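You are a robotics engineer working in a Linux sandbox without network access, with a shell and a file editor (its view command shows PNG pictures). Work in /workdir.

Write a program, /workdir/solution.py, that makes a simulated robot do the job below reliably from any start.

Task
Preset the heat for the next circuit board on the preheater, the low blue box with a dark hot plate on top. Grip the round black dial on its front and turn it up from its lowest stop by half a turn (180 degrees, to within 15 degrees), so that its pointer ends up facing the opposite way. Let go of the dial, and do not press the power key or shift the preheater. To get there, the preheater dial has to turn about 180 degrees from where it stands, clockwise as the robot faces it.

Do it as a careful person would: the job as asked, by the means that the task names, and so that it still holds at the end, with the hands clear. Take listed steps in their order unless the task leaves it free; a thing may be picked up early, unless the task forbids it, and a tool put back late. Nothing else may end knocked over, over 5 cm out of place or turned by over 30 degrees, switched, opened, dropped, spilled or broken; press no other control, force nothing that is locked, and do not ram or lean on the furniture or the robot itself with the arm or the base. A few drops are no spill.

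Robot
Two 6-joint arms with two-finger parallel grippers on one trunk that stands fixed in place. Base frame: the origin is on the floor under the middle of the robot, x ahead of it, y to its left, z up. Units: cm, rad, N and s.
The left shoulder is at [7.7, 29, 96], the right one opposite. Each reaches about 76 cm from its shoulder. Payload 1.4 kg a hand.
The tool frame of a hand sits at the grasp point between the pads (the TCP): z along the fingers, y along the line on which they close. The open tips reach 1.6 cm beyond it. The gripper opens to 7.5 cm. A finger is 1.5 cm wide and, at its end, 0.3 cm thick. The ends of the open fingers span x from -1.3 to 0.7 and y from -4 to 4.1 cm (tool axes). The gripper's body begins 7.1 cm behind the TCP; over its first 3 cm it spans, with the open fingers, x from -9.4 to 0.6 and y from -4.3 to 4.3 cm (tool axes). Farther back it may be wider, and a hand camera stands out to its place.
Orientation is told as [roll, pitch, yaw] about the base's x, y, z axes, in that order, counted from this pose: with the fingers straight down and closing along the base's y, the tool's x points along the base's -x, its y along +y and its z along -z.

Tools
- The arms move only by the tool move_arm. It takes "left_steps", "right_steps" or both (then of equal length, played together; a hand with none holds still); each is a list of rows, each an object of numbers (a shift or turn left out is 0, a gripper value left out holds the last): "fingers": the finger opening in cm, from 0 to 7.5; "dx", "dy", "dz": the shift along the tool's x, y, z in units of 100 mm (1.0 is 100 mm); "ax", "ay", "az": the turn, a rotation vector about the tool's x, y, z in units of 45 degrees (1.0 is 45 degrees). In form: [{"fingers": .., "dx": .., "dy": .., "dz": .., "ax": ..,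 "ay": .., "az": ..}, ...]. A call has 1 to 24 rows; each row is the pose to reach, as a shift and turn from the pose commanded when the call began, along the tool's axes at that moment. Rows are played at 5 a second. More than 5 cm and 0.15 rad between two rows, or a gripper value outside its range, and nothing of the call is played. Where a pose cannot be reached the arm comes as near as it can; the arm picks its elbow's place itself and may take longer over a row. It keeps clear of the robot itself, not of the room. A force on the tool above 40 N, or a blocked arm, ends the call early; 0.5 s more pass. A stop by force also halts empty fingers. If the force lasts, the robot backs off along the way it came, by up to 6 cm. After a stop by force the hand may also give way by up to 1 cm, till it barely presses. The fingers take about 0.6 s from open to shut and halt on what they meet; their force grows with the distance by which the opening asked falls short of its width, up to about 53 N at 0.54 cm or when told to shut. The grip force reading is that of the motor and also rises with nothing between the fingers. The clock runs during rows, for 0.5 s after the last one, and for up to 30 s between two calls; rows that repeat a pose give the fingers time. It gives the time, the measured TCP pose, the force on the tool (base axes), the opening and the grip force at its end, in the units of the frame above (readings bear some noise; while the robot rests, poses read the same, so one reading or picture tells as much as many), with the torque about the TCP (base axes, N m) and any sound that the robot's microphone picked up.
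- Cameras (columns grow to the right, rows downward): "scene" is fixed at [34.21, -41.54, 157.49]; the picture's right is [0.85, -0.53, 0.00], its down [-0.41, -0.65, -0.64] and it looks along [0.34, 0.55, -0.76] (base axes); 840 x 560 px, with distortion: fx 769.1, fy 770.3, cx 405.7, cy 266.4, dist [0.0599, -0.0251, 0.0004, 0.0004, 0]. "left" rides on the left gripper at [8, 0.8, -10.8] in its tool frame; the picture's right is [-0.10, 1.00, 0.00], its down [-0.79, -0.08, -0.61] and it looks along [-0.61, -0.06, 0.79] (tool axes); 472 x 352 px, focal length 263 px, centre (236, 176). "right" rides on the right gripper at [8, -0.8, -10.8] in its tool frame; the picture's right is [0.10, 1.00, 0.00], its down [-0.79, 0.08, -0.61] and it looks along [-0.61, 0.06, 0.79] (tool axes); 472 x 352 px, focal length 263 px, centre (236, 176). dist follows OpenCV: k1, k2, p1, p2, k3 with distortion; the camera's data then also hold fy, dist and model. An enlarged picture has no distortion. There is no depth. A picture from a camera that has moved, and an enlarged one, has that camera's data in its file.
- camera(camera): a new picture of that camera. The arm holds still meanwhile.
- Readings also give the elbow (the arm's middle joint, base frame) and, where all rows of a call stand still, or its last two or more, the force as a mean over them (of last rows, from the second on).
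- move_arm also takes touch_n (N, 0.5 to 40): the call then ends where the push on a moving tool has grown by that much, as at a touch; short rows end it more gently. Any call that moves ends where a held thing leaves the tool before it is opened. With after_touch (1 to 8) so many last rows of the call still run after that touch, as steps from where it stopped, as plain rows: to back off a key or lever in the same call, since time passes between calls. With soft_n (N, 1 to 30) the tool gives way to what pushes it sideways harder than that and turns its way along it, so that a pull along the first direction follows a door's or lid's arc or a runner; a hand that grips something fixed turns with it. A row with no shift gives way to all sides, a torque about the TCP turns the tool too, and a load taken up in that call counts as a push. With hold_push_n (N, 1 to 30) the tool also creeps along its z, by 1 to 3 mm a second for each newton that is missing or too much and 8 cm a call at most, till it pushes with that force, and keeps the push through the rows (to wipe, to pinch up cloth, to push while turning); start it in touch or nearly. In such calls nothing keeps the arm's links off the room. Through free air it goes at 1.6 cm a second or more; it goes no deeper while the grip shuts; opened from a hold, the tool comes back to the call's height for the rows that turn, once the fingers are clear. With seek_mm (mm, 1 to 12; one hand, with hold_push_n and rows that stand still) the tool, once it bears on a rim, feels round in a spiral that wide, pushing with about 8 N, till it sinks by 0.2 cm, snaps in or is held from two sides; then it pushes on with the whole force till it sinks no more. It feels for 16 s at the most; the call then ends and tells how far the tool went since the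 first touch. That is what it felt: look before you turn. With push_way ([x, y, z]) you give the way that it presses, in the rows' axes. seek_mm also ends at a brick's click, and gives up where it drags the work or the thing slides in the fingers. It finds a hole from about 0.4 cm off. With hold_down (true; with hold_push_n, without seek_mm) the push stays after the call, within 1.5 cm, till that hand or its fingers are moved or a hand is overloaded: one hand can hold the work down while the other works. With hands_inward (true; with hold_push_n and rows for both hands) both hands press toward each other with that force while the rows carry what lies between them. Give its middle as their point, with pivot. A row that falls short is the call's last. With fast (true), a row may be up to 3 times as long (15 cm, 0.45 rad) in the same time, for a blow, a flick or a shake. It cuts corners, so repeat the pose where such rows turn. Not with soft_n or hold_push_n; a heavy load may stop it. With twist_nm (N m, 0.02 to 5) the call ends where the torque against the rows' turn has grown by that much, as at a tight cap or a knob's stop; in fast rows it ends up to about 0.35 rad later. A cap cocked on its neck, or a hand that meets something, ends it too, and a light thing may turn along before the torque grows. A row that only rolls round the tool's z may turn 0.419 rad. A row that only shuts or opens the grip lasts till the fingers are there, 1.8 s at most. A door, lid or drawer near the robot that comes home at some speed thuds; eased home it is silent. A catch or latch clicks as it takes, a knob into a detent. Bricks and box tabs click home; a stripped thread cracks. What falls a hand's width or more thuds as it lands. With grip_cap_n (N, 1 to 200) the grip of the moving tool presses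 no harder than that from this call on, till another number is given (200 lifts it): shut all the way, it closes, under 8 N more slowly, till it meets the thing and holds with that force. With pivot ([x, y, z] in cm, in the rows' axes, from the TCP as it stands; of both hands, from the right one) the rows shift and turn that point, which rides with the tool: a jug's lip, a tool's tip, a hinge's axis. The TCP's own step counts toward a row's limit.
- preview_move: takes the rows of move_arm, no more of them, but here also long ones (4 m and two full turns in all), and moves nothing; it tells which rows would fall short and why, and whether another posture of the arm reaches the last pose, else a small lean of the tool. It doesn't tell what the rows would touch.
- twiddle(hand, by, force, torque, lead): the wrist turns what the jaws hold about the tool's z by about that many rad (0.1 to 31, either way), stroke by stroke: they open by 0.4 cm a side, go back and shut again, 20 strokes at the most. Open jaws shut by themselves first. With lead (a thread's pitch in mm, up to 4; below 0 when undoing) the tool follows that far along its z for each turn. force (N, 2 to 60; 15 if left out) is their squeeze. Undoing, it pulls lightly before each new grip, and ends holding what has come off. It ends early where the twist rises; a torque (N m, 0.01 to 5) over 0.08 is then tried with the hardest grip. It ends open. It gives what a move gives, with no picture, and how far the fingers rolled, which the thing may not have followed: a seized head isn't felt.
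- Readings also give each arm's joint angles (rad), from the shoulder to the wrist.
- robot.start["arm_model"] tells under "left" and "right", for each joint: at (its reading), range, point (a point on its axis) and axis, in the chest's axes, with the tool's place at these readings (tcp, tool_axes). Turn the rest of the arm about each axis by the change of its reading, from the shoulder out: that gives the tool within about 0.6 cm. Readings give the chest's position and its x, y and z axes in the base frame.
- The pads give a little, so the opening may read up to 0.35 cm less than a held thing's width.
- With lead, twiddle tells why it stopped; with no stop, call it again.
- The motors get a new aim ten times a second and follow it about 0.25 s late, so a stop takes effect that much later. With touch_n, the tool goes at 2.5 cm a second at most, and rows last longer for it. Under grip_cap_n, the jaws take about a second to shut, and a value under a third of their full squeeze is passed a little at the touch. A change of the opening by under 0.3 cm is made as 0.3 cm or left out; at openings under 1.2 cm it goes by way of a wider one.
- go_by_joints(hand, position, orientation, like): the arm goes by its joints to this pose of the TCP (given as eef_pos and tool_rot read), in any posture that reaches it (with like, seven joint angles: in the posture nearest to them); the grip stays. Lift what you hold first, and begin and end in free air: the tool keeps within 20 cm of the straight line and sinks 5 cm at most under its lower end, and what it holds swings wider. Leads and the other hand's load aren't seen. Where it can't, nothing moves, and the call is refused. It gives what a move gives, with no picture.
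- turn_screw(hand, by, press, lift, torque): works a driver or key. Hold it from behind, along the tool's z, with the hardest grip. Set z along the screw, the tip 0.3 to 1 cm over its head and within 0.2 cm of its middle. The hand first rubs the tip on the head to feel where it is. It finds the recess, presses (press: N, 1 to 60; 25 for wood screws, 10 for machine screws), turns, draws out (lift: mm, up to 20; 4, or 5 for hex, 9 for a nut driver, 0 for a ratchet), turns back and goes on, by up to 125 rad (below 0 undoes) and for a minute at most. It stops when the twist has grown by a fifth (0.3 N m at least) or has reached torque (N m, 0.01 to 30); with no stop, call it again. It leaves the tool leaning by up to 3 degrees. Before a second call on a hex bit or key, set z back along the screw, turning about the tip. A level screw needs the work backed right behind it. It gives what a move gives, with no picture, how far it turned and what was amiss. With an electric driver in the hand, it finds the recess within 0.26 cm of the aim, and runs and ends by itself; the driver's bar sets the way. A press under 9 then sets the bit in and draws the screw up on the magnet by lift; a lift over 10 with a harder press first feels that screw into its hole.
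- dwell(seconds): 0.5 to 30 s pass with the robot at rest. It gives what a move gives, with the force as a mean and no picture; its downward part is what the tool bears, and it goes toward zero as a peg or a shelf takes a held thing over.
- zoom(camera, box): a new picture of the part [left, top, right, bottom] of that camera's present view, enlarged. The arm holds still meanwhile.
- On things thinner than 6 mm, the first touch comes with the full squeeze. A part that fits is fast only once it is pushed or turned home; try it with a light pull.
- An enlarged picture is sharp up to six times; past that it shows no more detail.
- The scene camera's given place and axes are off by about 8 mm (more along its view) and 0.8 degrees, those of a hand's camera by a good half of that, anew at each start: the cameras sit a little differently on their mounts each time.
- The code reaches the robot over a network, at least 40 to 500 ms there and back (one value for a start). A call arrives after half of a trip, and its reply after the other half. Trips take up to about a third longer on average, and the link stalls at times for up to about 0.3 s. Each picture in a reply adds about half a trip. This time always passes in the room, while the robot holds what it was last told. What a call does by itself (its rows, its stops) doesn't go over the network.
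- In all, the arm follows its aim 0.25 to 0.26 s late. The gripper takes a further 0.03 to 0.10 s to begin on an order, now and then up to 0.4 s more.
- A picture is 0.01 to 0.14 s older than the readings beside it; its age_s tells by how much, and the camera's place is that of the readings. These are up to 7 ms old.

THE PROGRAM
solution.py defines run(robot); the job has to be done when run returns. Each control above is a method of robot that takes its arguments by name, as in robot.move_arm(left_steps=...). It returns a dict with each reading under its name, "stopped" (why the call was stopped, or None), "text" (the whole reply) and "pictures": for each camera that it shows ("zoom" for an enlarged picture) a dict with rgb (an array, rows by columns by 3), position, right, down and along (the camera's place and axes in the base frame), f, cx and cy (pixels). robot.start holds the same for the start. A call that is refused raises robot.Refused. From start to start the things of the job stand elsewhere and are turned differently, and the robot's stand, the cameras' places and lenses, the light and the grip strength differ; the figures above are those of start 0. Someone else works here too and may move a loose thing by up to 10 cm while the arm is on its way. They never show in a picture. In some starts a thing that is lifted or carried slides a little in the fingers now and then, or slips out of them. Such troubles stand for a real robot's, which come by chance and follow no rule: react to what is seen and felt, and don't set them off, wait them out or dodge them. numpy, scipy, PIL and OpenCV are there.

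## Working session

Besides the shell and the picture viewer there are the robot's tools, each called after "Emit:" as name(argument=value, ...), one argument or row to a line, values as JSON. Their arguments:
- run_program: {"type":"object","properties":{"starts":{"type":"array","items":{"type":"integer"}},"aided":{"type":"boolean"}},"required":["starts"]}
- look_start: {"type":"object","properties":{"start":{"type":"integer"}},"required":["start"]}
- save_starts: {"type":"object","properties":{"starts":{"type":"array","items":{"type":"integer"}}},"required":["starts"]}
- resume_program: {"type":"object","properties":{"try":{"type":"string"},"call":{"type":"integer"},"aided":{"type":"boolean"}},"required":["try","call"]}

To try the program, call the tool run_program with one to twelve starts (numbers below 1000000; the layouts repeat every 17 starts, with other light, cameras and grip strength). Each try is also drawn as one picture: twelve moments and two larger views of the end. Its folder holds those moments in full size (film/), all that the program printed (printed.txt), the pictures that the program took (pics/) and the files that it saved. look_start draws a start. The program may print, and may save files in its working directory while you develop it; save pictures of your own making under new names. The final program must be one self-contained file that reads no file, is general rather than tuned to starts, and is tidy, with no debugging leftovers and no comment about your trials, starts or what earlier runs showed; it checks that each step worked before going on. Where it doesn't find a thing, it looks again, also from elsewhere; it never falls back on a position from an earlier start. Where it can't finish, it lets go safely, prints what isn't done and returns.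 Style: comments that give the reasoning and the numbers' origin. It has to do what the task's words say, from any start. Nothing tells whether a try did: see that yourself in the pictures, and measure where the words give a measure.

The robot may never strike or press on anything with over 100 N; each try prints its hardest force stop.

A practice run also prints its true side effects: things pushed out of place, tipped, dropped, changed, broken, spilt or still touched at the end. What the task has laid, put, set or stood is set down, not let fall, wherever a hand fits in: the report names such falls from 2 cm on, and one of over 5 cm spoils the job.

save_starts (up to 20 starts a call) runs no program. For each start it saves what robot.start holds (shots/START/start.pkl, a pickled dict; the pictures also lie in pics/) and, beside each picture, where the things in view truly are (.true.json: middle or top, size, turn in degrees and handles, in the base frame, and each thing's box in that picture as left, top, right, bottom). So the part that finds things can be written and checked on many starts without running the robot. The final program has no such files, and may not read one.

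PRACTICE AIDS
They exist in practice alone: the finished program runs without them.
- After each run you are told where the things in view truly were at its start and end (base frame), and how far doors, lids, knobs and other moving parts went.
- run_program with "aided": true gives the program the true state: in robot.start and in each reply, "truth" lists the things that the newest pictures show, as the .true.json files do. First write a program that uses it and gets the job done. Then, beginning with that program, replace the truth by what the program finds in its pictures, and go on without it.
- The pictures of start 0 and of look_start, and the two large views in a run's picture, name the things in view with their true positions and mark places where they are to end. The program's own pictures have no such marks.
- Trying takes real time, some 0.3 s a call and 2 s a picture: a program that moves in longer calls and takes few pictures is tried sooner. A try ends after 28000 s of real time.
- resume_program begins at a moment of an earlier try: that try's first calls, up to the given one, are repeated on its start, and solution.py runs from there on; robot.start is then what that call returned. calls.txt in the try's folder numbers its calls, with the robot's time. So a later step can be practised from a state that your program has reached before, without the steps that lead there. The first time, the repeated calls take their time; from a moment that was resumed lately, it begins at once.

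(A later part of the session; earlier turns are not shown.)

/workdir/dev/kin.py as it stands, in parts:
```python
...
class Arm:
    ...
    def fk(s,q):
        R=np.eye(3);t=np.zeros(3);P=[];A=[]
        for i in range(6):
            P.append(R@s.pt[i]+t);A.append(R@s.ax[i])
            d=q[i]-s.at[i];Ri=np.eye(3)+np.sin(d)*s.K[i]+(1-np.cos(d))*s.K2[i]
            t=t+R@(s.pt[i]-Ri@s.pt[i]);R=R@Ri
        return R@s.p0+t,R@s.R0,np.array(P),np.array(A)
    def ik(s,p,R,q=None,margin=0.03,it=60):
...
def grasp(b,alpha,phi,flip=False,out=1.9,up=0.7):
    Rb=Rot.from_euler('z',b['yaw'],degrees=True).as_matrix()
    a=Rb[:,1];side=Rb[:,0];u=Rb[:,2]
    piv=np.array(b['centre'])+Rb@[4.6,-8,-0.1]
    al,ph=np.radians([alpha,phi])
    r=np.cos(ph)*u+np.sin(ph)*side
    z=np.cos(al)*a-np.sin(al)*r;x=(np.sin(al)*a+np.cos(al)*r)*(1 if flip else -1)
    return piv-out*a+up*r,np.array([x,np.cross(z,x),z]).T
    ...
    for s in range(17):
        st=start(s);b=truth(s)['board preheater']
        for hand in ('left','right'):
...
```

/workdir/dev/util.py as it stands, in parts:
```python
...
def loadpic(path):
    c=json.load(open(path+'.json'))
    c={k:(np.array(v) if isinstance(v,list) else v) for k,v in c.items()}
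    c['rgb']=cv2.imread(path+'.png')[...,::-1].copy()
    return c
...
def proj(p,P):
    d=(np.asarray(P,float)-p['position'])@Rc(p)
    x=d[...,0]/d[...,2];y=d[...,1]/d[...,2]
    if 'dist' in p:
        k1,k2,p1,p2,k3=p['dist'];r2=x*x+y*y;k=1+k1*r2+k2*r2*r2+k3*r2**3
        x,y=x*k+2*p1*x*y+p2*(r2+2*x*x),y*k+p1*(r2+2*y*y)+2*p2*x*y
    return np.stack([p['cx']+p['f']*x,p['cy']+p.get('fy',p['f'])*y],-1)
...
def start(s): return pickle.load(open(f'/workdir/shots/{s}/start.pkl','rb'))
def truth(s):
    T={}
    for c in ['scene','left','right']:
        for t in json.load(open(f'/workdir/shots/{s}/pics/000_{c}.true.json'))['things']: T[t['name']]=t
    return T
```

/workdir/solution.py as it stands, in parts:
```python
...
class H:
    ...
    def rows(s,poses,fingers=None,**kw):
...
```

```bash
cd /workdir/runs/004_start13; cat printed.txt | cut -c1-210; ls pics
```

```text
 t 2.5 cmd [44.29  5.1  99.4 ] err [-0.06  0.04  0.66] [-0.77  0.05  0.32] F [-1.1, -0.4, 1.2] T [-0.05, 0.06, -0.02] w 7.5 0.1 q [0.66, 0.209, 0.0, 1.658, 0.543, 1.89, 0.354] None
 t 4.3 cmd [44.29  5.1  91.4 ] err [ 0.16 -0.07  0.51] [-0.65  0.03  0.27] F [-2.2, 1.3, 1.7] T [-0.04, 0.06, 0.02] w 7.5 0.0 q [0.66, 0.284, 0.0, 1.895, 0.23, 1.892, 0.353] None
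 t 6.2 cmd [51.16  3.77 90.4 ] err [-0.08  0.06  0.42] [-0.45 -0.42  0.32] F [1.1, -0.8, 0.8] T [-0.02, -0.02, 0.08] w 7.5 0.0 q [0.59, 0.513, 0.0, 1.621, 0.255, 1.85, 0.297] None
 t 7.5 cmd [52.14  3.57 88.9 ] err [-0.49  0.24 -0.08] [0.31 0.55 0.32] F [-3.4, 2.5, 0.2] T [0.03, 0.03, 0.04] w 2.97 0.1 q [0.585, 0.567, 0.0, 1.607, 0.234, 1.848, 0.29] None
 t 9.3 cmd [51.16  3.77 90.4 ] err [ 0.15  0.02 -0.72] [0.31 0.55 0.2 ] F [4.8, -2.9, -0.3] T [0.03, -0.03, 0.01] w 2.97 0.0 q [0.588, 0.546, 0.0, 1.606, 0.257, 1.85, 0.291] None
 t 10.3 cmd [50.96  3.77 90.4 ] err [ 0.24 -0.02 -0.63] [0.31 0.55 0.09] F [5.3, -3.2, -0.3] T [-0.01, -0.03, -0.03] w 2.97 0.1 q [0.59, 0.543, 0.0, 1.609, 0.258, 1.85, 0.291] None
 t 11.3 cmd [50.76  3.77 90.4 ] err [ 0.15  0.1  -0.67] [0.44 0.75 0.11] F [3.5, -3.2, -0.3] T [-0.01, 0.02, -0.02] w 2.97 0.1 q [0.592, 0.534, 0.0, 1.621, 0.258, 1.85, 0.291] None
 t 12.3 cmd [50.56  3.77 90.4 ] err [-0.06  0.09 -0.72] [ 0.55  0.91 -0.04] F [3.9, -1.6, 0.2] T [0.04, 0.05, -0.05] w 2.97 0.0 q [0.597, 0.524, 0.0, 1.637, 0.257, 1.85, 0.293] None
 t 13.3 cmd [50.36  3.77 90.4 ] err [-0.04  0.11 -0.76] [ 0.58  1.02 -0.16] F [4.4, -2.9, 0.0] T [0.03, 0.06, -0.03] w 2.97 0.0 q [0.599, 0.52, 0.0, 1.644, 0.255, 1.85, 0.293] None
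 t 14.3 cmd [50.16  3.77 90.4 ] err [ 0.05  0.13 -0.72] [ 0.58  1.02 -0.21] F [4.2, -2.9, -0.8] T [0.06, 0.04, -0.07] w 2.97 0.0 q [0.599, 0.515, 0.0, 1.648, 0.255, 1.85, 0.293] None
 t 15.3 cmd [50.36  3.77 90.4 ] err [-0.14  0.16 -0.73] [ 0.58  1.02 -0.21] F [2.2, -0.4, -0.7] T [0.01, 0.07, -0.06] w 2.97 0.0 q [0.599, 0.515, 0.0, 1.648, 0.255, 1.85, 0.293] None
 t 16.3 cmd [50.56  3.77 90.4 ] err [-0.28  0.25 -0.75] [ 0.58  1.02 -0.16] F [-2.2, 1.7, -1.8] T [-0.02, 0.01, -0.03] w 2.97 0.1 q [0.597, 0.515, 0.0, 1.649, 0.255, 1.85, 0.293] None
 t 17.3 cmd [50.76  3.77 90.4 ] err [-0.21  0.17 -0.41] [ 0.27  0.55 -0.07] F [-3.3, 1.7, -1.5] T [0.02, -0.01, -0.01] w 2.97 0.1 q [0.595, 0.515, 0.0, 1.641, 0.253, 1.85, 0.293] None
 t 18.4 cmd [50.96  3.77 90.4 ] err [-0.21  0.12 -0.13] [ 0.04  0.19 -0.  ] F [-2.3, 2.5, -1.9] T [-0.04, -0.05, 0.05] w 2.97 0.1 q [0.593, 0.515, 0.0, 1.634, 0.253, 1.85, 0.293] None
 t 19.4 cmd [51.16  3.77 90.4 ] err [-0.09 -0.07  0.28] [-0.28 -0.39  0.08] F [-4.9, 2.1, -0.3] T [-0.01, -0.02, 0.05] w 2.97 0.0 q [0.592, 0.517, 0.0, 1.62, 0.255, 1.85, 0.291] None
 t 20.4 cmd [51.16  3.97 90.4 ] err [-0.05 -0.14  0.27] [-0.28 -0.39  0.2 ] F [-2.2, 1.0, 1.0] T [0.01, 0.0, 0.03] w 2.97 0.0 q [0.59, 0.517, 0.0, 1.62, 0.255, 1.848, 0.291] None
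 t 21.4 cmd [51.16  4.17 90.4 ] err [ 0.04 -0.19  0.28] [-0.27 -0.33  0.31] F [1.9, -1.9, 0.7] T [-0.02, 0.02, 0.06] w 2.97 0.0 q [0.586, 0.517, 0.0, 1.62, 0.255, 1.848, 0.291] None
 t 22.4 cmd [51.16  4.37 90.4 ] err [-0.02 -0.09  0.04] [0.   0.02 0.29] F [2.4, -2.4, 1.0] T [0.02, 0.01, 0.06] w 2.97 0.1 q [0.583, 0.515, 0.0, 1.627, 0.255, 1.847, 0.288] None
 t 23.4 cmd [51.16  4.57 90.4 ] err [ 0.03 -0.07 -0.06] [0.12 0.18 0.37] F [2.6, -2.5, 0.5] T [0.06, 0.04, 0.06] w 2.97 0.1 q [0.578, 0.515, 0.0, 1.63, 0.253, 1.845, 0.284] None
 t 24.4 cmd [51.16  4.77 90.4 ] err [-0.06 -0.05 -0.34] [0.29 0.43 0.32] F [2.4, -2.1, 0.3] T [0.03, 0.03, 0.05] w 2.97 0.1 q [0.574, 0.515, 0.0, 1.639, 0.251, 1.841, 0.281] None
 t 25.4 cmd [51.16  4.57 90.4 ] err [-0.12  0.1  -0.35] [0.29 0.43 0.32] F [0.6, 0.0, -0.6] T [0.02, -0.01, 0.04] w 2.97 0.1 q [0.576, 0.515, 0.0, 1.639, 0.251, 1.843, 0.283] None
 t 26.4 cmd [51.16  4.37 90.4 ] err [-0.18  0.16 -0.33] [0.29 0.43 0.09] F [2.6, -1.5, -1.3] T [0.03, 0.03, -0.03] w 2.97 0.0 q [0.578, 0.515, 0.0, 1.639, 0.251, 1.843, 0.283] None
 t 27.4 cmd [51.16  4.17 90.4 ] err [-0.08  0.26 -0.2 ] [0.22 0.27 0.16] F [-2.2, 1.7, -0.6] T [0.0, -0.03, 0.0] w 2.97 0.0 q [0.579, 0.517, 0.0, 1.634, 0.251, 1.843, 0.283] None
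 t 28.4 cmd [51.16  3.97 90.4 ] err [-0.05  0.17  0.03] [ 0.    0.02 -0.12] F [-2.4, 2.9, -0.5] T [-0.01, -0.01, -0.05] w 2.97 0.0 q [0.583, 0.517, 0.0, 1.627, 0.253, 1.843, 0.283] None
 t 29.4 cmd [51.16  3.77 90.4 ] err [0.13 0.14 0.36] [-0.21 -0.23 -0.16] F [-3.6, 3.3, 0.1] T [-0.01, -0.04, -0.09] w 2.97 0.1 q [0.585, 0.518, 0.0, 1.614, 0.257, 1.843, 0.283] None
 t 30.4 cmd [51.16  3.77 90.6 ] err [0.08 0.16 0.15] [-0.12 -0.19 -0.14] F [-3.1, 3.1, -0.8] T [0.0, 0.0, -0.04] w 2.97 0.0 q [0.586, 0.518, 0.0, 1.614, 0.26, 1.843, 0.284] None
 t 31.4 cmd [51.16  3.77 90.8 ] err [0.12 0.13 0.12] [-0.12 -0.19 -0.14] F [-3.3, 3.3, -0.9] T [0.0, -0.02, -0.04] w 2.97 0.1 q [0.586, 0.518, 0.0, 1.606, 0.269, 1.843, 0.283] None
 t 32.4 cmd [51.16  3.77 91.  ] err [ 0.08  0.15 -0.09] [ 0.    0.02 -0.12] F [-1.7, 2.8, -1.6] T [-0.02, -0.04, -0.06] w 2.97 0.0 q [0.586, 0.517, 0.0, 1.606, 0.271, 1.843, 0.283] None
 t 33.4 cmd [51.16  3.77 91.2 ] err [ 0.11  0.13 -0.12] [ 0.    0.02 -0.23] F [-2.2, 3.2, -0.3] T [-0.02, -0.02, -0.07] w 2.97 0.1 q [0.586, 0.517, 0.0, 1.597, 0.279, 1.843, 0.283] None
 t 34.4 cmd [51.16  3.77 91.4 ] err [ 0.02  0.2  -0.32] [ 0.14  0.29 -0.21] F [-2.4, 4.0, -1.8] T [-0.01, -0.03, -0.05] w 2.97 0.1 q [0.586, 0.517, 0.0, 1.595, 0.288, 1.843, 0.283] None
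 t 35.4 cmd [51.16  3.77 91.2 ] err [ 0.02  0.19 -0.13] [ 0.14  0.29 -0.21] F [-0.9, 1.9, -1.1] T [-0.03, 0.03, -0.08] w 2.97 0.1 q [0.586, 0.517, 0.0, 1.595, 0.288, 1.843, 0.283] None
 t 36.4 cmd [51.16  3.77 91.  ] err [0.02 0.18 0.06] [ 0.14  0.29 -0.21] F [0.6, 0.7, 0.2] T [0.05, 0.04, -0.06] w 2.97 0.1 q [0.586, 0.518, 0.0, 1.595, 0.288, 1.843, 0.284] None
 t 37.4 cmd [51.16  3.77 90.8 ] err [0.07 0.12 0.3 ] [ 0.02  0.08 -0.17] F [2.5, -1.2, 1.4] T [0.07, 0.07, -0.05] w 2.97 0.1 q [0.586, 0.517, 0.0, 1.595, 0.284, 1.843, 0.284] None
 t 38.5 cmd [51.16  3.77 90.6 ] err [0.12 0.07 0.45] [-0.1  -0.07 -0.14] F [1.0, 0.1, 1.9] T [0.05, 0.07, -0.06] w 2.97 0.0 q [0.586, 0.518, 0.0, 1.599, 0.278, 1.843, 0.284] None
 t 39.5 cmd [51.16  3.77 90.4 ] err [0.19 0.04 0.68] [-0.23 -0.34 -0.16] F [-0.2, 1.0, 2.0] T [0.07, 0.06, -0.08] w 2.97 0.0 q [0.586, 0.518, 0.0, 1.599, 0.271, 1.843, 0.284] None
 t 40.7 cmd [51.06  3.25 90.35] err [-0.04 -0.    0.32] [-0.69 -0.15 -0.01] F [2.2, -1.5, 0.7] T [0.06, 0.03, -0.02] w 2.97 0.0 q [0.651, 0.574, 0.0, 1.525, 0.34, 2.002, 0.232] None
 t 41.9 cmd [50.97  2.76 90.22] err [0.05 0.14 0.3 ] [-2.29  0.2   0.25] F [-4.5, 4.3, -0.8] T [-0.08, 0.02, 0.0] w 2.97 0.1 q [0.698, 0.637, 0.0, 1.443, 0.407, 2.136, 0.188] None
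 t 42.7 cmd [50.87  2.29 90.  ] err [0.15 0.6  0.52] [-12.11   2.08   0.23] F [-4.8, 3.9, -1.3] T [-0.09, -0.03, -0.02] w 2.97 0.1 q [0.698, 0.637, 0.0, 1.443, 0.407, 2.136, 0.188] None
 t 43.5 cmd [50.79  1.87 89.7 ] err [0.23 1.02 0.82] [-21.93   3.97   0.21] F [-4.2, 3.3, -1.1] T [-0.1, -0.04, -0.01] w 2.97 0.0 q [0.698, 0.637, 0.0, 1.443, 0.407, 2.136, 0.187] None
 t 44.8 cmd [50.87  2.29 90.  ] err [ 0.15  1.   -0.21] [-19.95   4.79  -0.12] F [6.9, -6.5, 0.2] T [0.15, 0.03, 0.05] w 2.97 0.1 q [0.648, 0.592, 0.0, 1.524, 0.342, 1.993, 0.23] None
 t 46.0 cmd [50.97  2.76 90.22] err [ 0.16  1.1  -0.42] [-19.92   4.68  -0.08] F [6.1, -5.4, -0.7] T [0.1, 0.09, -0.03] w 2.97 0.1 q [0.585, 0.538, 0.0, 1.614, 0.255, 1.833, 0.29] None
 t 47.2 cmd [51.06  3.25 90.35] err [ 0.21  1.05 -0.59] [-20.06   4.57   0.16] F [4.9, -2.9, -0.1] T [0.09, 0.05, -0.01] w 2.97 0.0 q [0.52, 0.496, 0.0, 1.703, 0.157, 1.674, 0.361] None
 t 48.4 cmd [51.16  3.77 90.4 ] err [ 0.2   1.09 -0.79] [-20.16   4.62  -0.05] F [4.4, -2.3, -0.7] T [0.06, 0.0, -0.02] w 2.97 0.0 q [0.45, 0.473, 0.0, 1.785, 0.049, 1.504, 0.436] None
 t 49.6 cmd [51.26  4.28 90.35] err [ 0.2   0.99 -0.77] [-20.33   4.4    0.05] F [3.3, -2.4, -0.3] T [0.03, 0.02, 0.01] w 2.97 0.1 q [0.384, 0.468, 0.0, 1.862, -0.08, 1.347, 0.527] None
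 t 50.8 cmd [51.36  4.77 90.22] err [0.41 0.81 0.15] [-20.86   2.99  -0.24] F [0.7, -0.4, 1.6] T [0.09, -0.02, 0.02] w 2.97 0.1 q [0.325, 0.471, 0.0, 1.927, -0.234, 1.196, 0.635] None
 t 52.0 cmd [51.45  5.24 90.  ] err [ 0.3   0.8  -0.21] [-20.77   3.33   0.09] F [0.8, -1.3, 3.0] T [0.1, 0.02, 0.0] w 2.97 0.0 q [0.272, 0.518, 0.0, 1.99, -0.414, 1.061, 0.768] None
 t 53.2 cmd [51.53  5.66 89.7 ] err [ 0.33  0.68 -0.28] [-20.73   3.23   0.11] F [-0.5, -0.1, 2.3] T [0.05, 0.01, 0.04] w 2.97 0.1 q [0.229, 0.592, 0.0, 2.033, -0.628, 0.942, 0.929] None
000_left.json
000_left.png
000_right.json
000_right.png
000_scene.json
000_scene.png
001_zoom.json
001_zoom.png
003_left.json
003_left.png
005_left.json
005_left.png
006_zoom.json
006_zoom.png
009_left.json
009_left.png
010_zoom.json
010_zoom.png
012_left.json
012_left.png
013_zoom.json
013_zoom.png
014_scene.json
014_scene.png
015_zoom.json
015_zoom.png
058_left.json
058_left.png
068_left.json
068_left.png
```

View /workdir/runs/004_start13/film.png

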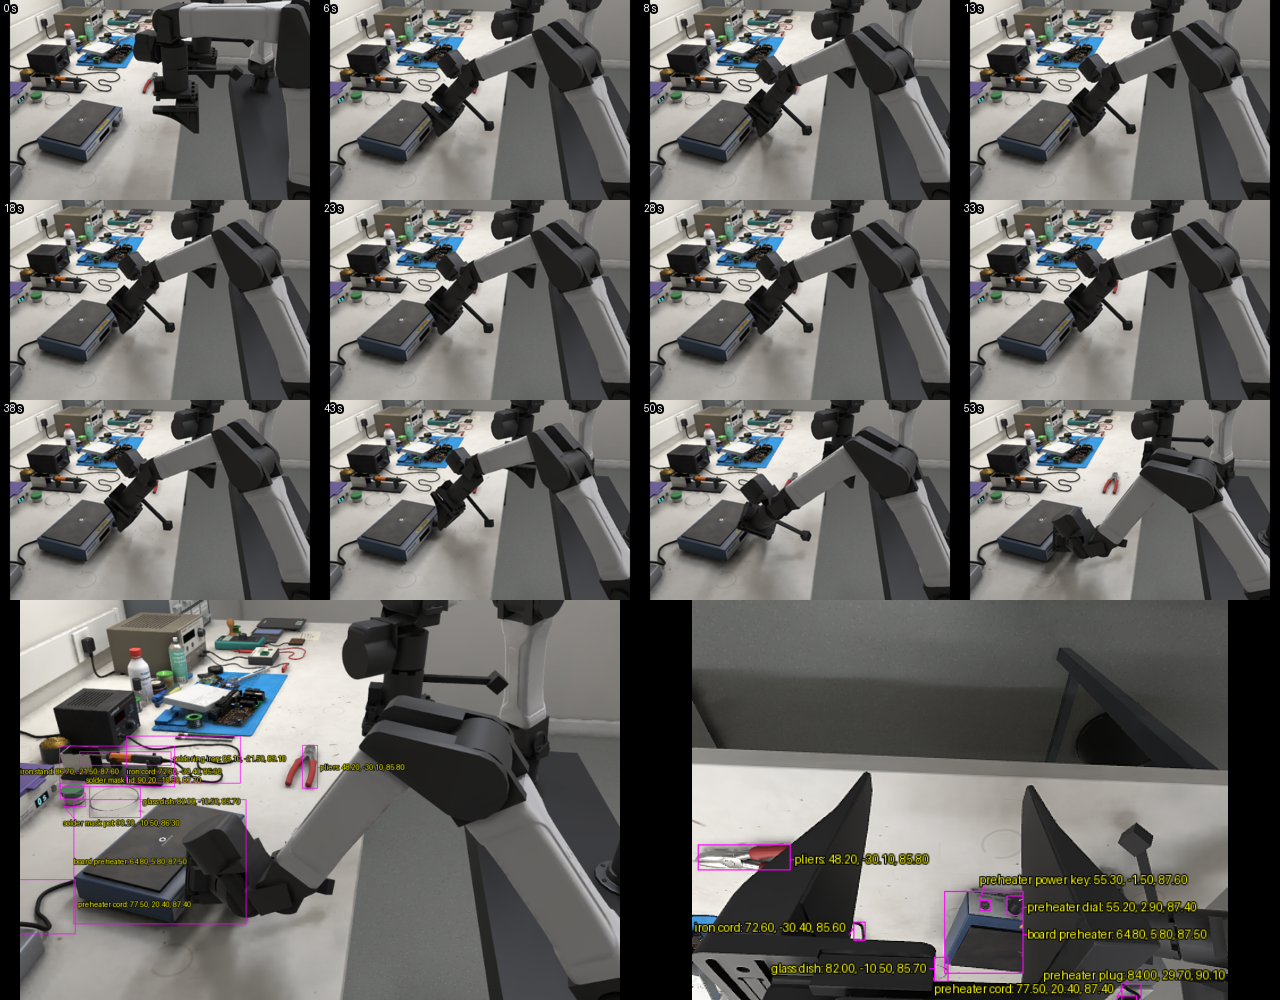

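```bash
cd /workdir/runs/004_start13/pics; python3 -c "
import cv2,numpy as np
n=['003_left','005_left','006_zoom','009_left','010_zoom','012_left','013_zoom','058_left','068_left']
a=[cv2.imread(f'{i}.png') for i in n]
a=[cv2.resize(x,(590,440)) for x in a]
cv2.imwrite('/tmp/a.png',np.vstack([np.hstack(a[i:i+3]) for i in (0,3,6)]))
cv2.imwrite('/tmp/b.png',np.hstack([cv2.imread('001_zoom.png'),cv2.imread('015_zoom.png')]))"
```

```text
(no output)
```

View /tmp/a.png

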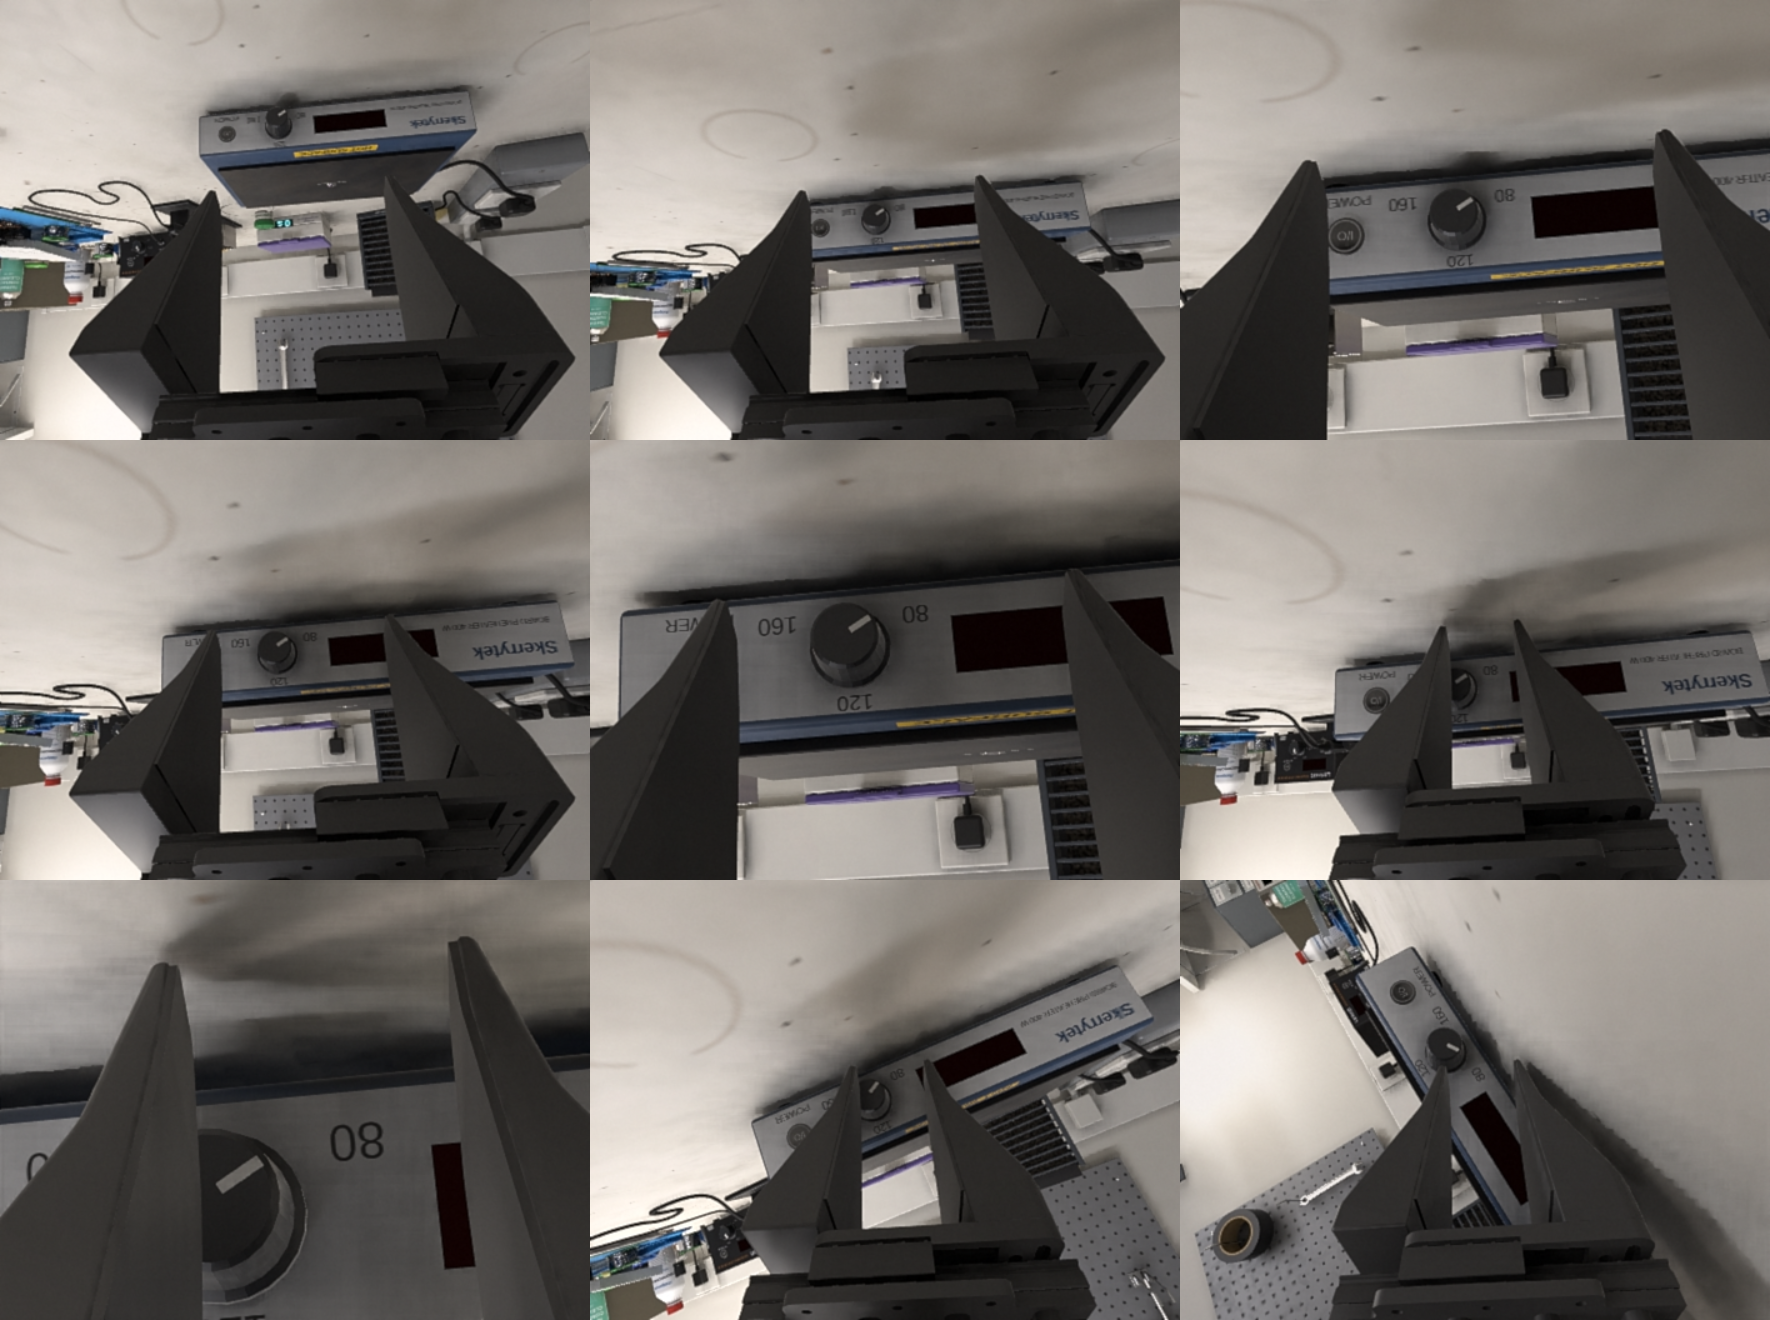

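View /tmp/b.png

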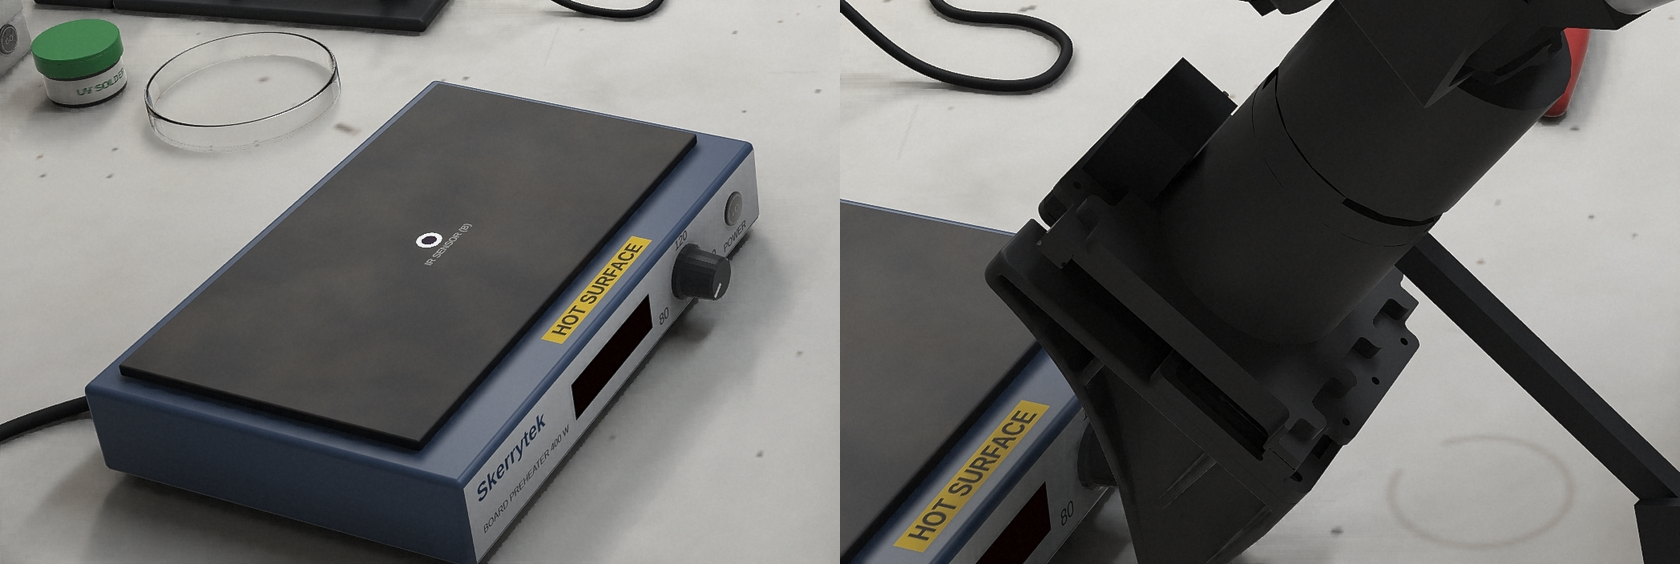

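```bash
cd /workdir/dev; cat > an1.py <<'EOF'
from kin import *
import re
np.set_printoptions(precision=1,suppress=True,linewidth=200)
st=start(13);b=truth(13)['board preheater'];A=Arm(st,'left')
_,R=grasp(b,45,0)
L=open('../runs/004_start13/printed.txt').read().splitlines()
qp=None
for l in L[:37]:
    g=[np.array([float(x) for x in m.replace(',',' ').split()]) for m in re.findall(r'\[([^\]]*)\]',l)]
    cmd,err,rerr,F,T,q=g;q=q[[0,1,3,4,5,6]]
    RR=R if l is not L[36] else grasp(b,45,10)[1]
    qc,ok=A.ik(cmd,RR,q)
    for _ in range(3):
        pp,R2,P,Ax=A.fk(qc);e=np.r_[cmd-pp,Rot.from_matrix(RR@R2.T).as_rotvec()];qc=qc+np.linalg.solve(np.vstack([np.cross(Ax,pp-P).T,Ax.T]),e)
    print(cmd,'q-qc mrad',1000*(q-qc),'dq',1000*(q-qp) if qp is not None else '', 'fk err mm',10*(A.fk(q)[0]-cmd-err))
    qp=q
EOF
python3 an1.py
```

```text
[44.3  5.1 99.4] q-qc mrad [ -2.3  -9.6 -12.8  18.9  -7.2   8.8] dq  fk err mm [-0.6 -0.1 -0.2]
[44.3  5.1 91.4] q-qc mrad [ -2.3  -4.6 -14.2  14.2  -5.2   7.8] dq [   0.   75.  237. -313.    2.   -1.] fk err mm [-0.3 -0.4  0.1]
[51.2  3.8 90.4] q-qc mrad [ -0.3 -12.8   8.   -3.1   1.2   7.7] dq [ -70.  229. -274.   25.  -42.  -56.] fk err mm [ 0.1 -0.1 -0.3]
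[52.1  3.6 88.9] q-qc mrad [  3.1 -11.9  14.6  10.2   4.9   7.1] dq [ -5.  54. -14. -21.  -2.  -7.] fk err mm [-0.2 -0.4  0.4]
[51.2  3.8 90.4] q-qc mrad [-2.3 20.2 -7.  -1.1  1.2  1.7] dq [  3. -21.  -1.  23.   2.   1.] fk err mm [ 0.   0.4 -0.2]
[51.   3.8 90.4] q-qc mrad [ -2.8  23.2 -13.2   2.6  -0.6  -0.3] dq [ 2. -3.  3.  1.  0.  0.] fk err mm [-0.1  0.3 -0.8]
[50.8  3.8 90.4] q-qc mrad [ -3.4  20.2 -10.3   5.2  -2.3  -2.2] dq [ 2. -9. 12.  0.  0.  0.] fk err mm [-0.2 -0.1 -0.3]
[50.6  3.8 90.4] q-qc mrad [-0.9 16.1 -3.4  6.8 -4.  -2.2] dq [  5. -10.  16.  -1.   0.   2.] fk err mm [-0.6 -0.2 -0.5]
[50.4  3.8 90.4] q-qc mrad [-1.5 18.  -5.3  7.3 -5.8 -4.2] dq [ 2. -4.  7. -2.  0.  0.] fk err mm [-0.4 -0.5 -0.4]
[50.2  3.8 90.4] q-qc mrad [ -4.1  18.9 -10.2   9.7  -7.5  -6.2] dq [ 0. -5.  4.  0.  0.  0.] fk err mm [-0.  -0.2  0.2]
[50.4  3.8 90.4] q-qc mrad [-1.5 13.  -1.3  7.3 -5.8 -4.2] dq [0. 0. 0. 0. 0. 0.] fk err mm [-0.1 -0.5  0.3]
[50.6  3.8 90.4] q-qc mrad [-0.9  7.1  8.6  4.8 -4.  -2.2] dq [-2.  0.  1.  0.  0.  0.] fk err mm [-0.5 -0.4  0.1]
[50.8  3.8 90.4] q-qc mrad [-0.4  1.2  9.7  0.2 -2.3 -0.2] dq [-2.  0. -8. -2.  0.  0.] fk err mm [-0.4 -0.2 -0.1]
[51.   3.8 90.4] q-qc mrad [ 0.2 -4.8 11.8 -2.4 -0.6  1.7] dq [-2.  0. -7.  0.  0.  0.] fk err mm [-0.2  0.  -0.3]
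[51.2  3.8 90.4] q-qc mrad [ 1.7 -8.8  7.  -3.1  1.2  1.7] dq [ -1.   2. -14.   2.   0.  -2.] fk err mm [-0.2  0.5 -0.5]
[51.2  4.  90.4] q-qc mrad [ 3.5 -4.6  0.3  0.2  1.7  4.5] dq [-2.  0.  0.  0. -2.  0.] fk err mm [-0.2 -0.2 -0.5]
[51.2  4.2 90.4] q-qc mrad [ 3.3 -0.5 -6.2  3.4  4.3  7.4] dq [-4.  0.  0.  0.  0.  0.] fk err mm [-0.1  0.1 -0.6]
[51.2  4.4 90.4] q-qc mrad [ 4.1  1.6 -5.7  6.6  5.9  7.3] dq [-3. -2.  7.  0. -1. -3.] fk err mm [-0.3 -0.5  0.2]
[51.2  4.6 90.4] q-qc mrad [ 2.9  5.7 -9.2  7.7  6.5  6.3] dq [-5.  0.  3. -2. -2. -4.] fk err mm [-0.  -0.3  0.3]
[51.2  4.8 90.4] q-qc mrad [ 2.8  9.7 -6.5  8.8  5.1  6.2] dq [-4.  0.  9. -2. -4. -3.] fk err mm [-0.2 -0.  -0. ]
[51.2  4.6 90.4] q-qc mrad [ 0.9  5.7 -0.2  5.7  4.5  5.3] dq [2. 0. 0. 0. 2. 2.] fk err mm [ 0.  -0.2  0.1]
[51.2  4.4 90.4] q-qc mrad [-0.9  1.6  6.3  2.6  1.9  2.3] dq [2. 0. 0. 0. 0. 0.] fk err mm [ 0.1  0.3 -0.1]
[51.2  4.2 90.4] q-qc mrad [-3.7 -0.5  7.8 -0.6 -0.7 -0.6] dq [ 1.  2. -5.  0.  0.  0.] fk err mm [-0.   0.1 -0.5]
[51.2  4.  90.4] q-qc mrad [-3.5 -4.6  7.3 -1.8 -3.3 -3.5] dq [ 4.  0. -7.  2.  0.  0.] fk err mm [-0.   0.4 -0.5]
[51.2  3.8 90.4] q-qc mrad [-5.3 -7.8  1.  -1.1 -5.8 -6.3] dq [  2.   1. -13.   4.   0.   0.] fk err mm [ 0.   0.2 -0. ]
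[51.2  3.8 90.6] q-qc mrad [-4.3 -5.3  5.5 -5.1 -5.8 -5.3] dq [1. 0. 0. 3. 0. 1.] fk err mm [-0.3 -0.2 -0.3]
[51.2  3.8 90.8] q-qc mrad [-4.3 -2.9  2.1 -3.1 -5.8 -6.3] dq [ 0.  0. -8.  9.  0. -1.] fk err mm [-0.3 -0.1 -0.3]
[51.2  3.8 91. ] q-qc mrad [-4.3 -1.5  6.8 -8.1 -5.8 -6.3] dq [ 0. -1.  0.  2.  0.  0.] fk err mm [-0.2 -0.1  0.1]
[51.2  3.8 91.2] q-qc mrad [-4.3  0.8  2.5 -7.2 -5.8 -6.3] dq [ 0.  0. -9.  8.  0.  0.] fk err mm [ 0.3 -0.4  0.7]
[51.2  3.8 91.4] q-qc mrad [-4.3  3.   5.3 -5.2 -5.8 -6.3] dq [ 0.  0. -2.  9.  0.  0.] fk err mm [ 0.1 -0.4  0.3]
[51.2  3.8 91.2] q-qc mrad [-4.3  0.8  0.5  1.8 -5.8 -6.3] dq [0. 0. 0. 0. 0. 0.] fk err mm [ 0.1 -0.3  0.4]
[51.2  3.8 91. ] q-qc mrad [-4.3 -0.5 -4.2  8.9 -5.8 -5.3] dq [0. 1. 0. 0. 0. 1.] fk err mm [ 0.  -0.2 -0. ]
[51.2  3.8 90.8] q-qc mrad [-4.3 -3.9 -8.9 11.9 -5.8 -5.3] dq [ 0. -1.  0. -4.  0.  0.] fk err mm [ 0.3 -0.   0.6]
[51.2  3.8 90.6] q-qc mrad [-4.3 -5.3 -9.5 12.9 -5.8 -5.3] dq [ 0.  1.  4. -6.  0.  0.] fk err mm [-0.2  0.4 -0.1]
[51.2  3.8 90.4] q-qc mrad [ -4.3  -7.8 -14.   12.9  -5.8  -5.3] dq [ 0.  0.  0. -7.  0.  0.] fk err mm [ 0.3 -0.1  0.5]
[51.1  3.2 90.3] q-qc mrad [ 49.7  39.6 -76.2  76.4 145.7 -65.8] dq [ 65.  56. -74.  69. 159. -52.] fk err mm [ 0.5 -0.2  0.7]
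[51.   2.8 90.2] q-qc mrad [ 34.8  41.2 -64.9  58.7 120.1 -48.7] dq [ 47.  63. -82.  67. 134. -44.] fk err mm [0.3 0.2 0.1]
```

```bash
cd /workdir/dev; cat > an2.py <<'EOF'
from util import *
from scipy.optimize import least_squares
np.set_printoptions(precision=3,suppress=True,linewidth=200)
p=loadpic('../runs/004_start13/pics/001_zoom')
b=truth(13)['board preheater']
def P3(m):
    px,py0,py1,zt,zb=m
    return np.array([(-px,py1,5),(px,py1,5),(px,py0,5),(-px,py0,5),(-11.5,8,zt),(11.5,-8,zt),(-11.5,-8,zt),(-11.5,8,zb),(11.5,-8,zb)])
uv=np.array([(120,367),(437,83),(696,133),(421,441),(85,385),(754,143),(463,480),(107,468),(759,217)])
def W(x,P): return Rot.from_rotvec(x[3:6]).apply(Rot.from_euler('z',b['yaw'],degrees=True).apply(P))+np.array(b['centre'])-[0,0,2.5]+x[:3]
f=lambda x:np.r_[(proj(p,W(x,P3(x[6:])))-uv).ravel(),x[:3]/1,x[3:6]/0.015]
r=least_squares(f,np.r_[np.zeros(6),10.5,-6,7,4.6,0.4]);print(r.x,r.fun)
S=40
def rect(p,W,plane):
    if plane=='top':
        X,Y=np.meshgrid(np.arange(-12,12,1/S),np.arange(9,-9,-1/S));P=np.stack([X,Y,X*0+r.x[9]],-1)
    else:
        X,Z=np.meshgrid(np.arange(-12,12,1/S),np.arange(5.5,-0.5,-1/S));P=np.stack([X,X*0-8,Z],-1)
    m=proj(p,W(P.reshape(-1,3))).reshape(*X.shape,2).astype('f4')
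    return cv2.remap(p['rgb'],m[...,0],m[...,1],1)
a=np.vstack([rect(p,lambda P:W(r.x,P),k) for k in('top','front')])
cv2.imwrite('/tmp/a.png',a[...,::-1])
EOF
python3 an2.py
```

```text
[-0.81  -1.391 -1.445 -0.     0.009  0.015 10.627 -5.784  7.035  4.518  0.594] [-0.763 -1.021  0.99   0.961  0.434  0.485 -0.389 -0.239 -0.588  0.18  -1.133 -1.4    1.008  1.122  0.51  -0.217 -0.084  0.088 -0.81  -1.391 -1.445 -0.004  0.577  0.992]
```

View /tmp/a.png

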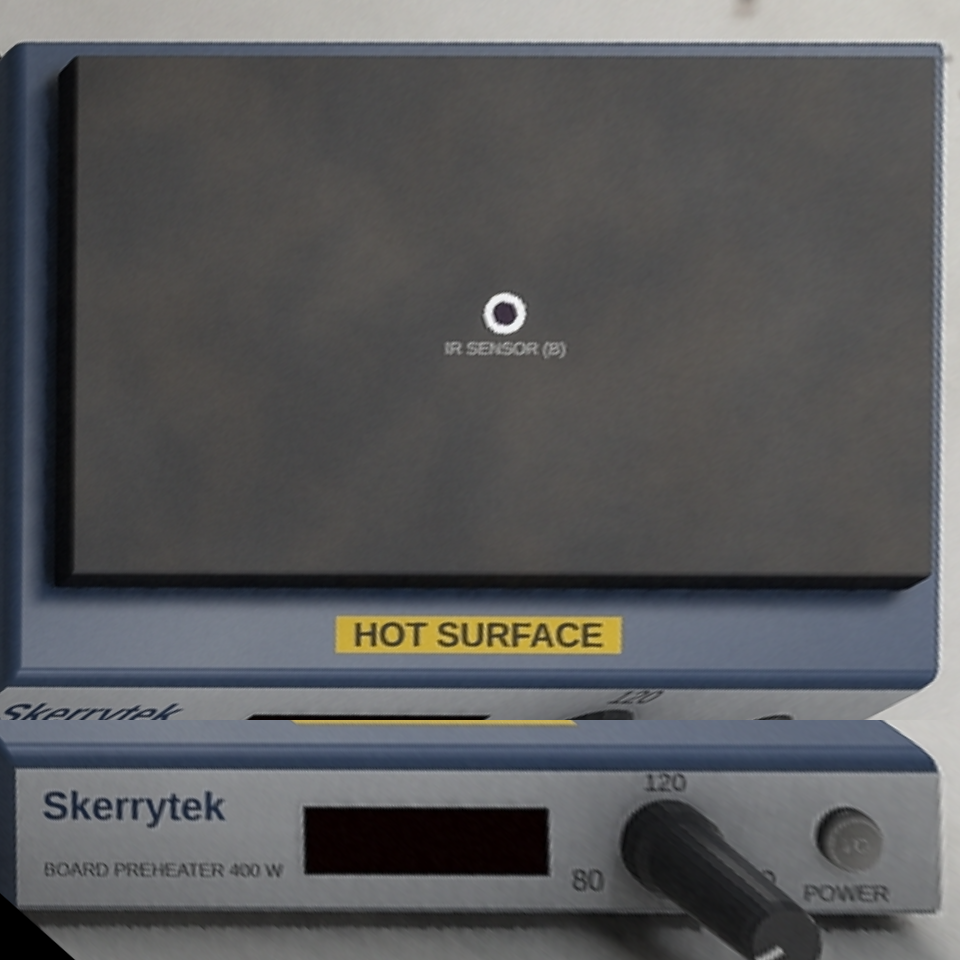

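```bash
cd /workdir; cat > dev/base2.py <<'EOF'
import numpy as np, pickle, cv2
from scipy.spatial.transform import Rotation as Rot
np.set_printoptions(precision=2,suppress=True,linewidth=200)
R0=np.diag([-1.,1,-1]);K=[0,1,3,4,5,6]
def pose(r,h): return np.array(r[h+'_eef_pos']),Rot.from_euler('xyz',r[h+'_tool_rot']).as_matrix()@R0
def rv(R): return Rot.from_matrix(R).as_rotvec()
def rm(v): return Rot.from_rotvec(v).as_matrix()
def grasp(b,alpha,phi,flip=False,out=1.9,up=0.7):
    Rb=Rot.from_euler('z',b['yaw'],degrees=True).as_matrix()
    a=Rb[:,1];side=Rb[:,0];u=Rb[:,2]
    piv=np.array(b['centre'])+Rb@[4.6,-8,-0.1]
    al,ph=np.radians([alpha,phi])
    r=np.cos(ph)*u+np.sin(ph)*side
    z=np.cos(al)*a-np.sin(al)*r;x=(np.sin(al)*a+np.cos(al)*r)*(1 if flip else -1)
    return piv-out*a+up*r,np.array([x,np.cross(z,x),z]).T
H=np.array([4,15,10,9,6,7])*1e-3
class Arm:
    def __init__(s,robot,hand):
        st=robot.start;s.robot=robot;s.h=hand
        m=st['arm_model'][hand]
        C=np.array(st['chest axes']).T;o=np.array(st['chest position'])
        s.at=np.array(m['at'])[K];s.lim=np.array(m['range'])[K]
        s.pt=np.array(m['point'])[K]@C.T+o;s.ax=np.array(m['axis'])[K]@C.T
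        s.ax/=np.linalg.norm(s.ax,axis=1)[:,None]
        s.p0=C@m['tcp']+o;s.R0=Rot.from_matrix(C@np.array(m['tool_axes']).T).as_matrix()
        s.K=np.array([[[0,-a[2],a[1]],[a[2],0,-a[0]],[-a[1],a[0],0]] for a in s.ax]);s.K2=s.K@s.K
        s.q=s.at.copy();s.e=np.zeros(6);s.r=st;s.raw=s.at.copy();s.log=[]
    def fk(s,q):
        R=np.eye(3);t=np.zeros(3);P=[];A=[]
        for i in range(6):
            P.append(R@s.pt[i]+t);A.append(R@s.ax[i])
            d=q[i]-s.at[i];Ri=np.eye(3)+np.sin(d)*s.K[i]+(1-np.cos(d))*s.K2[i]
            t=t+R@(s.pt[i]-Ri@s.pt[i]);R=R@Ri
        return R@s.p0+t,R@s.R0,np.array(P),np.array(A)
    def ik(s,p,R,q,margin=0.03,it=60):
        q=q.copy()
        for _ in range(it):
            pp,RR,P,A=s.fk(q)
            e=np.r_[p-pp,20*rv(R@RR.T)]
            if np.linalg.norm(e)<0.003: return q
            J=np.vstack([np.cross(A,pp-P).T,20*A.T])
            dq=J.T@np.linalg.solve(J@J.T+0.1*np.eye(6),e)
            dq*=min(1,0.35/np.abs(dq).max())
            q=np.clip(q+dq,s.lim[:,0]+margin,s.lim[:,1]-margin)
        raise ValueError('ik')
    def play(s,Q,fingers=None,comp=1.0,hold=1,**kw):
        c0=s.q+s.e;p0,R0_=s.fk(c0)[:2];rows=[];e=s.e.copy();qp=s.q
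        for q in Q:
            d=q-qp
            e=np.where(np.abs(d)>0.0015,np.sign(d)*H*comp,e);qp=np.where(np.abs(d)>0.0015,q,qp)
            c=q+e;p,R=s.fk(c)[:2]
            row=dict(zip(('dx','dy','dz','ax','ay','az'),map(float,np.r_[R0_.T@(p-p0)/10,rv(R0_.T@R)/(np.pi/4)])))
            if fingers is not None: row['fingers']=fingers
            rows.append(row)
        s.r=s.robot.move_arm(**{s.h+'_steps':rows+[rows[-1]]*hold},**kw)
        s.raw=s.raw+c-c0
        s.q=np.array(s.r[s.h+'_joint angles'])[K];s.e=np.clip(c-s.q,-H*1.2,H*1.2)
        s.goal=Q[-1]
    def path(s,poses,fingers=None,tag='',**kw):
        Q=[];q=s.q
        for p,R in poses: q=s.ik(p,R,q);Q.append(q)
        for i in range(0,len(Q),22): s.play(Q[i:i+22],fingers,**kw)
        pm,Rm=pose(s.r,s.h)
        extra=[k for k in s.r if 'short' in k]
        print(tag,'t',s.r['t'],'err',pm-p,np.round(np.degrees(rv(Rm@R.T)),1),'dq',np.round(1000*(s.q-s.goal)),'raw',np.round(1000*(s.raw-s.q)),'F',s.r[s.h+'_wrist_force'],'T',s.r[s.h+'_torque'],'w',s.r[s.h+'_gripper_width'],s.r[s.h+'_grasp_force'],s.r['stopped'] or '',[(k,s.r[k]) for k in extra] or '')
    def to(s,p,R,fingers=None,step=2.5,**kw):
        p0,R0_=s.fk(s.q)[:2]
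        w=rv(R0_.T@R);n=int(max(1,np.ceil(np.linalg.norm(p-p0)/step),np.ceil(np.linalg.norm(w)/0.08)))
        s.path([(p0+(p-p0)*t,R0_@rm(w*t)) for t in np.arange(1,n+1)/n],fingers,**kw)
    def shot(s,tag,box=None,cam=None):
        r=s.robot.zoom(camera=cam or s.h,box=box) if box else s.robot.camera(camera=cam or s.h)
        s.log.append((tag,list(r['pictures'].values())[0],{k:v for k,v in s.r.items() if k!='pictures'},r['truth']))
def things(r): return {t['name']:t for t in r['truth']}
EOF
cat dev/base2.py > solution.py; cat >> solution.py <<'EOF'
def run(robot):
    s=robot.start;T=things(s);b=T['board preheater']
    h='right' if b['yaw']>-80 else 'left';o='left' if h=='right' else 'right'
    A=Arm(robot,h);O=Arm(robot,o);sg=1 if o=='left' else -1
    p=O.fk(O.q)[0]
    O.to(np.array([p[0],p[1],103]),R0);O.to(np.array([26,33.*sg,105]),R0)
    p=A.fk(A.q)[0];A.to(np.array([p[0],p[1],103]),R0)
    try:
        A.to(*grasp(b,70,0,out=12,up=16),fingers=7.5);A.shot('high')
        A.to(*grasp(b,45,0,out=12,up=12),fingers=7.5);A.shot('mid');A.shot('midz',[118,88,354,264])
        A.to(*grasp(b,45,0,out=12,up=3),fingers=7.5);A.shot('tips75',[138,100,334,246])
        A.to(*grasp(b,45,0,out=12,up=3),fingers=3,hold=4);A.shot('tips3',[138,100,334,246])
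        A.to(*grasp(b,45,0,out=4.5,up=2.5),fingers=7.5,hold=4)
        A.to(*grasp(b,45,0,out=4.5,up=2.5),tag='again');A.shot('near');A.shot('nearz',[177,132,295,220]);A.shot('nearz2',[118,88,354,264])
        ph0=0
        for ph in (15,30,15,0,-15,-30,-15,0):
            A.path([grasp(b,45,x,out=4.5,up=2.5) for x in np.linspace(ph0,ph,6)[1:]],fingers=4.0,tag=str(ph));ph0=ph
            A.to(*grasp(b,45,ph,out=4.5,up=2.5),tag='again')
            A.shot(f'phi{ph}')
    except ValueError as e: print(e)
    pickle.dump(A.log,open('log.pkl','wb'))
EOF
```

```text
(no output)
```

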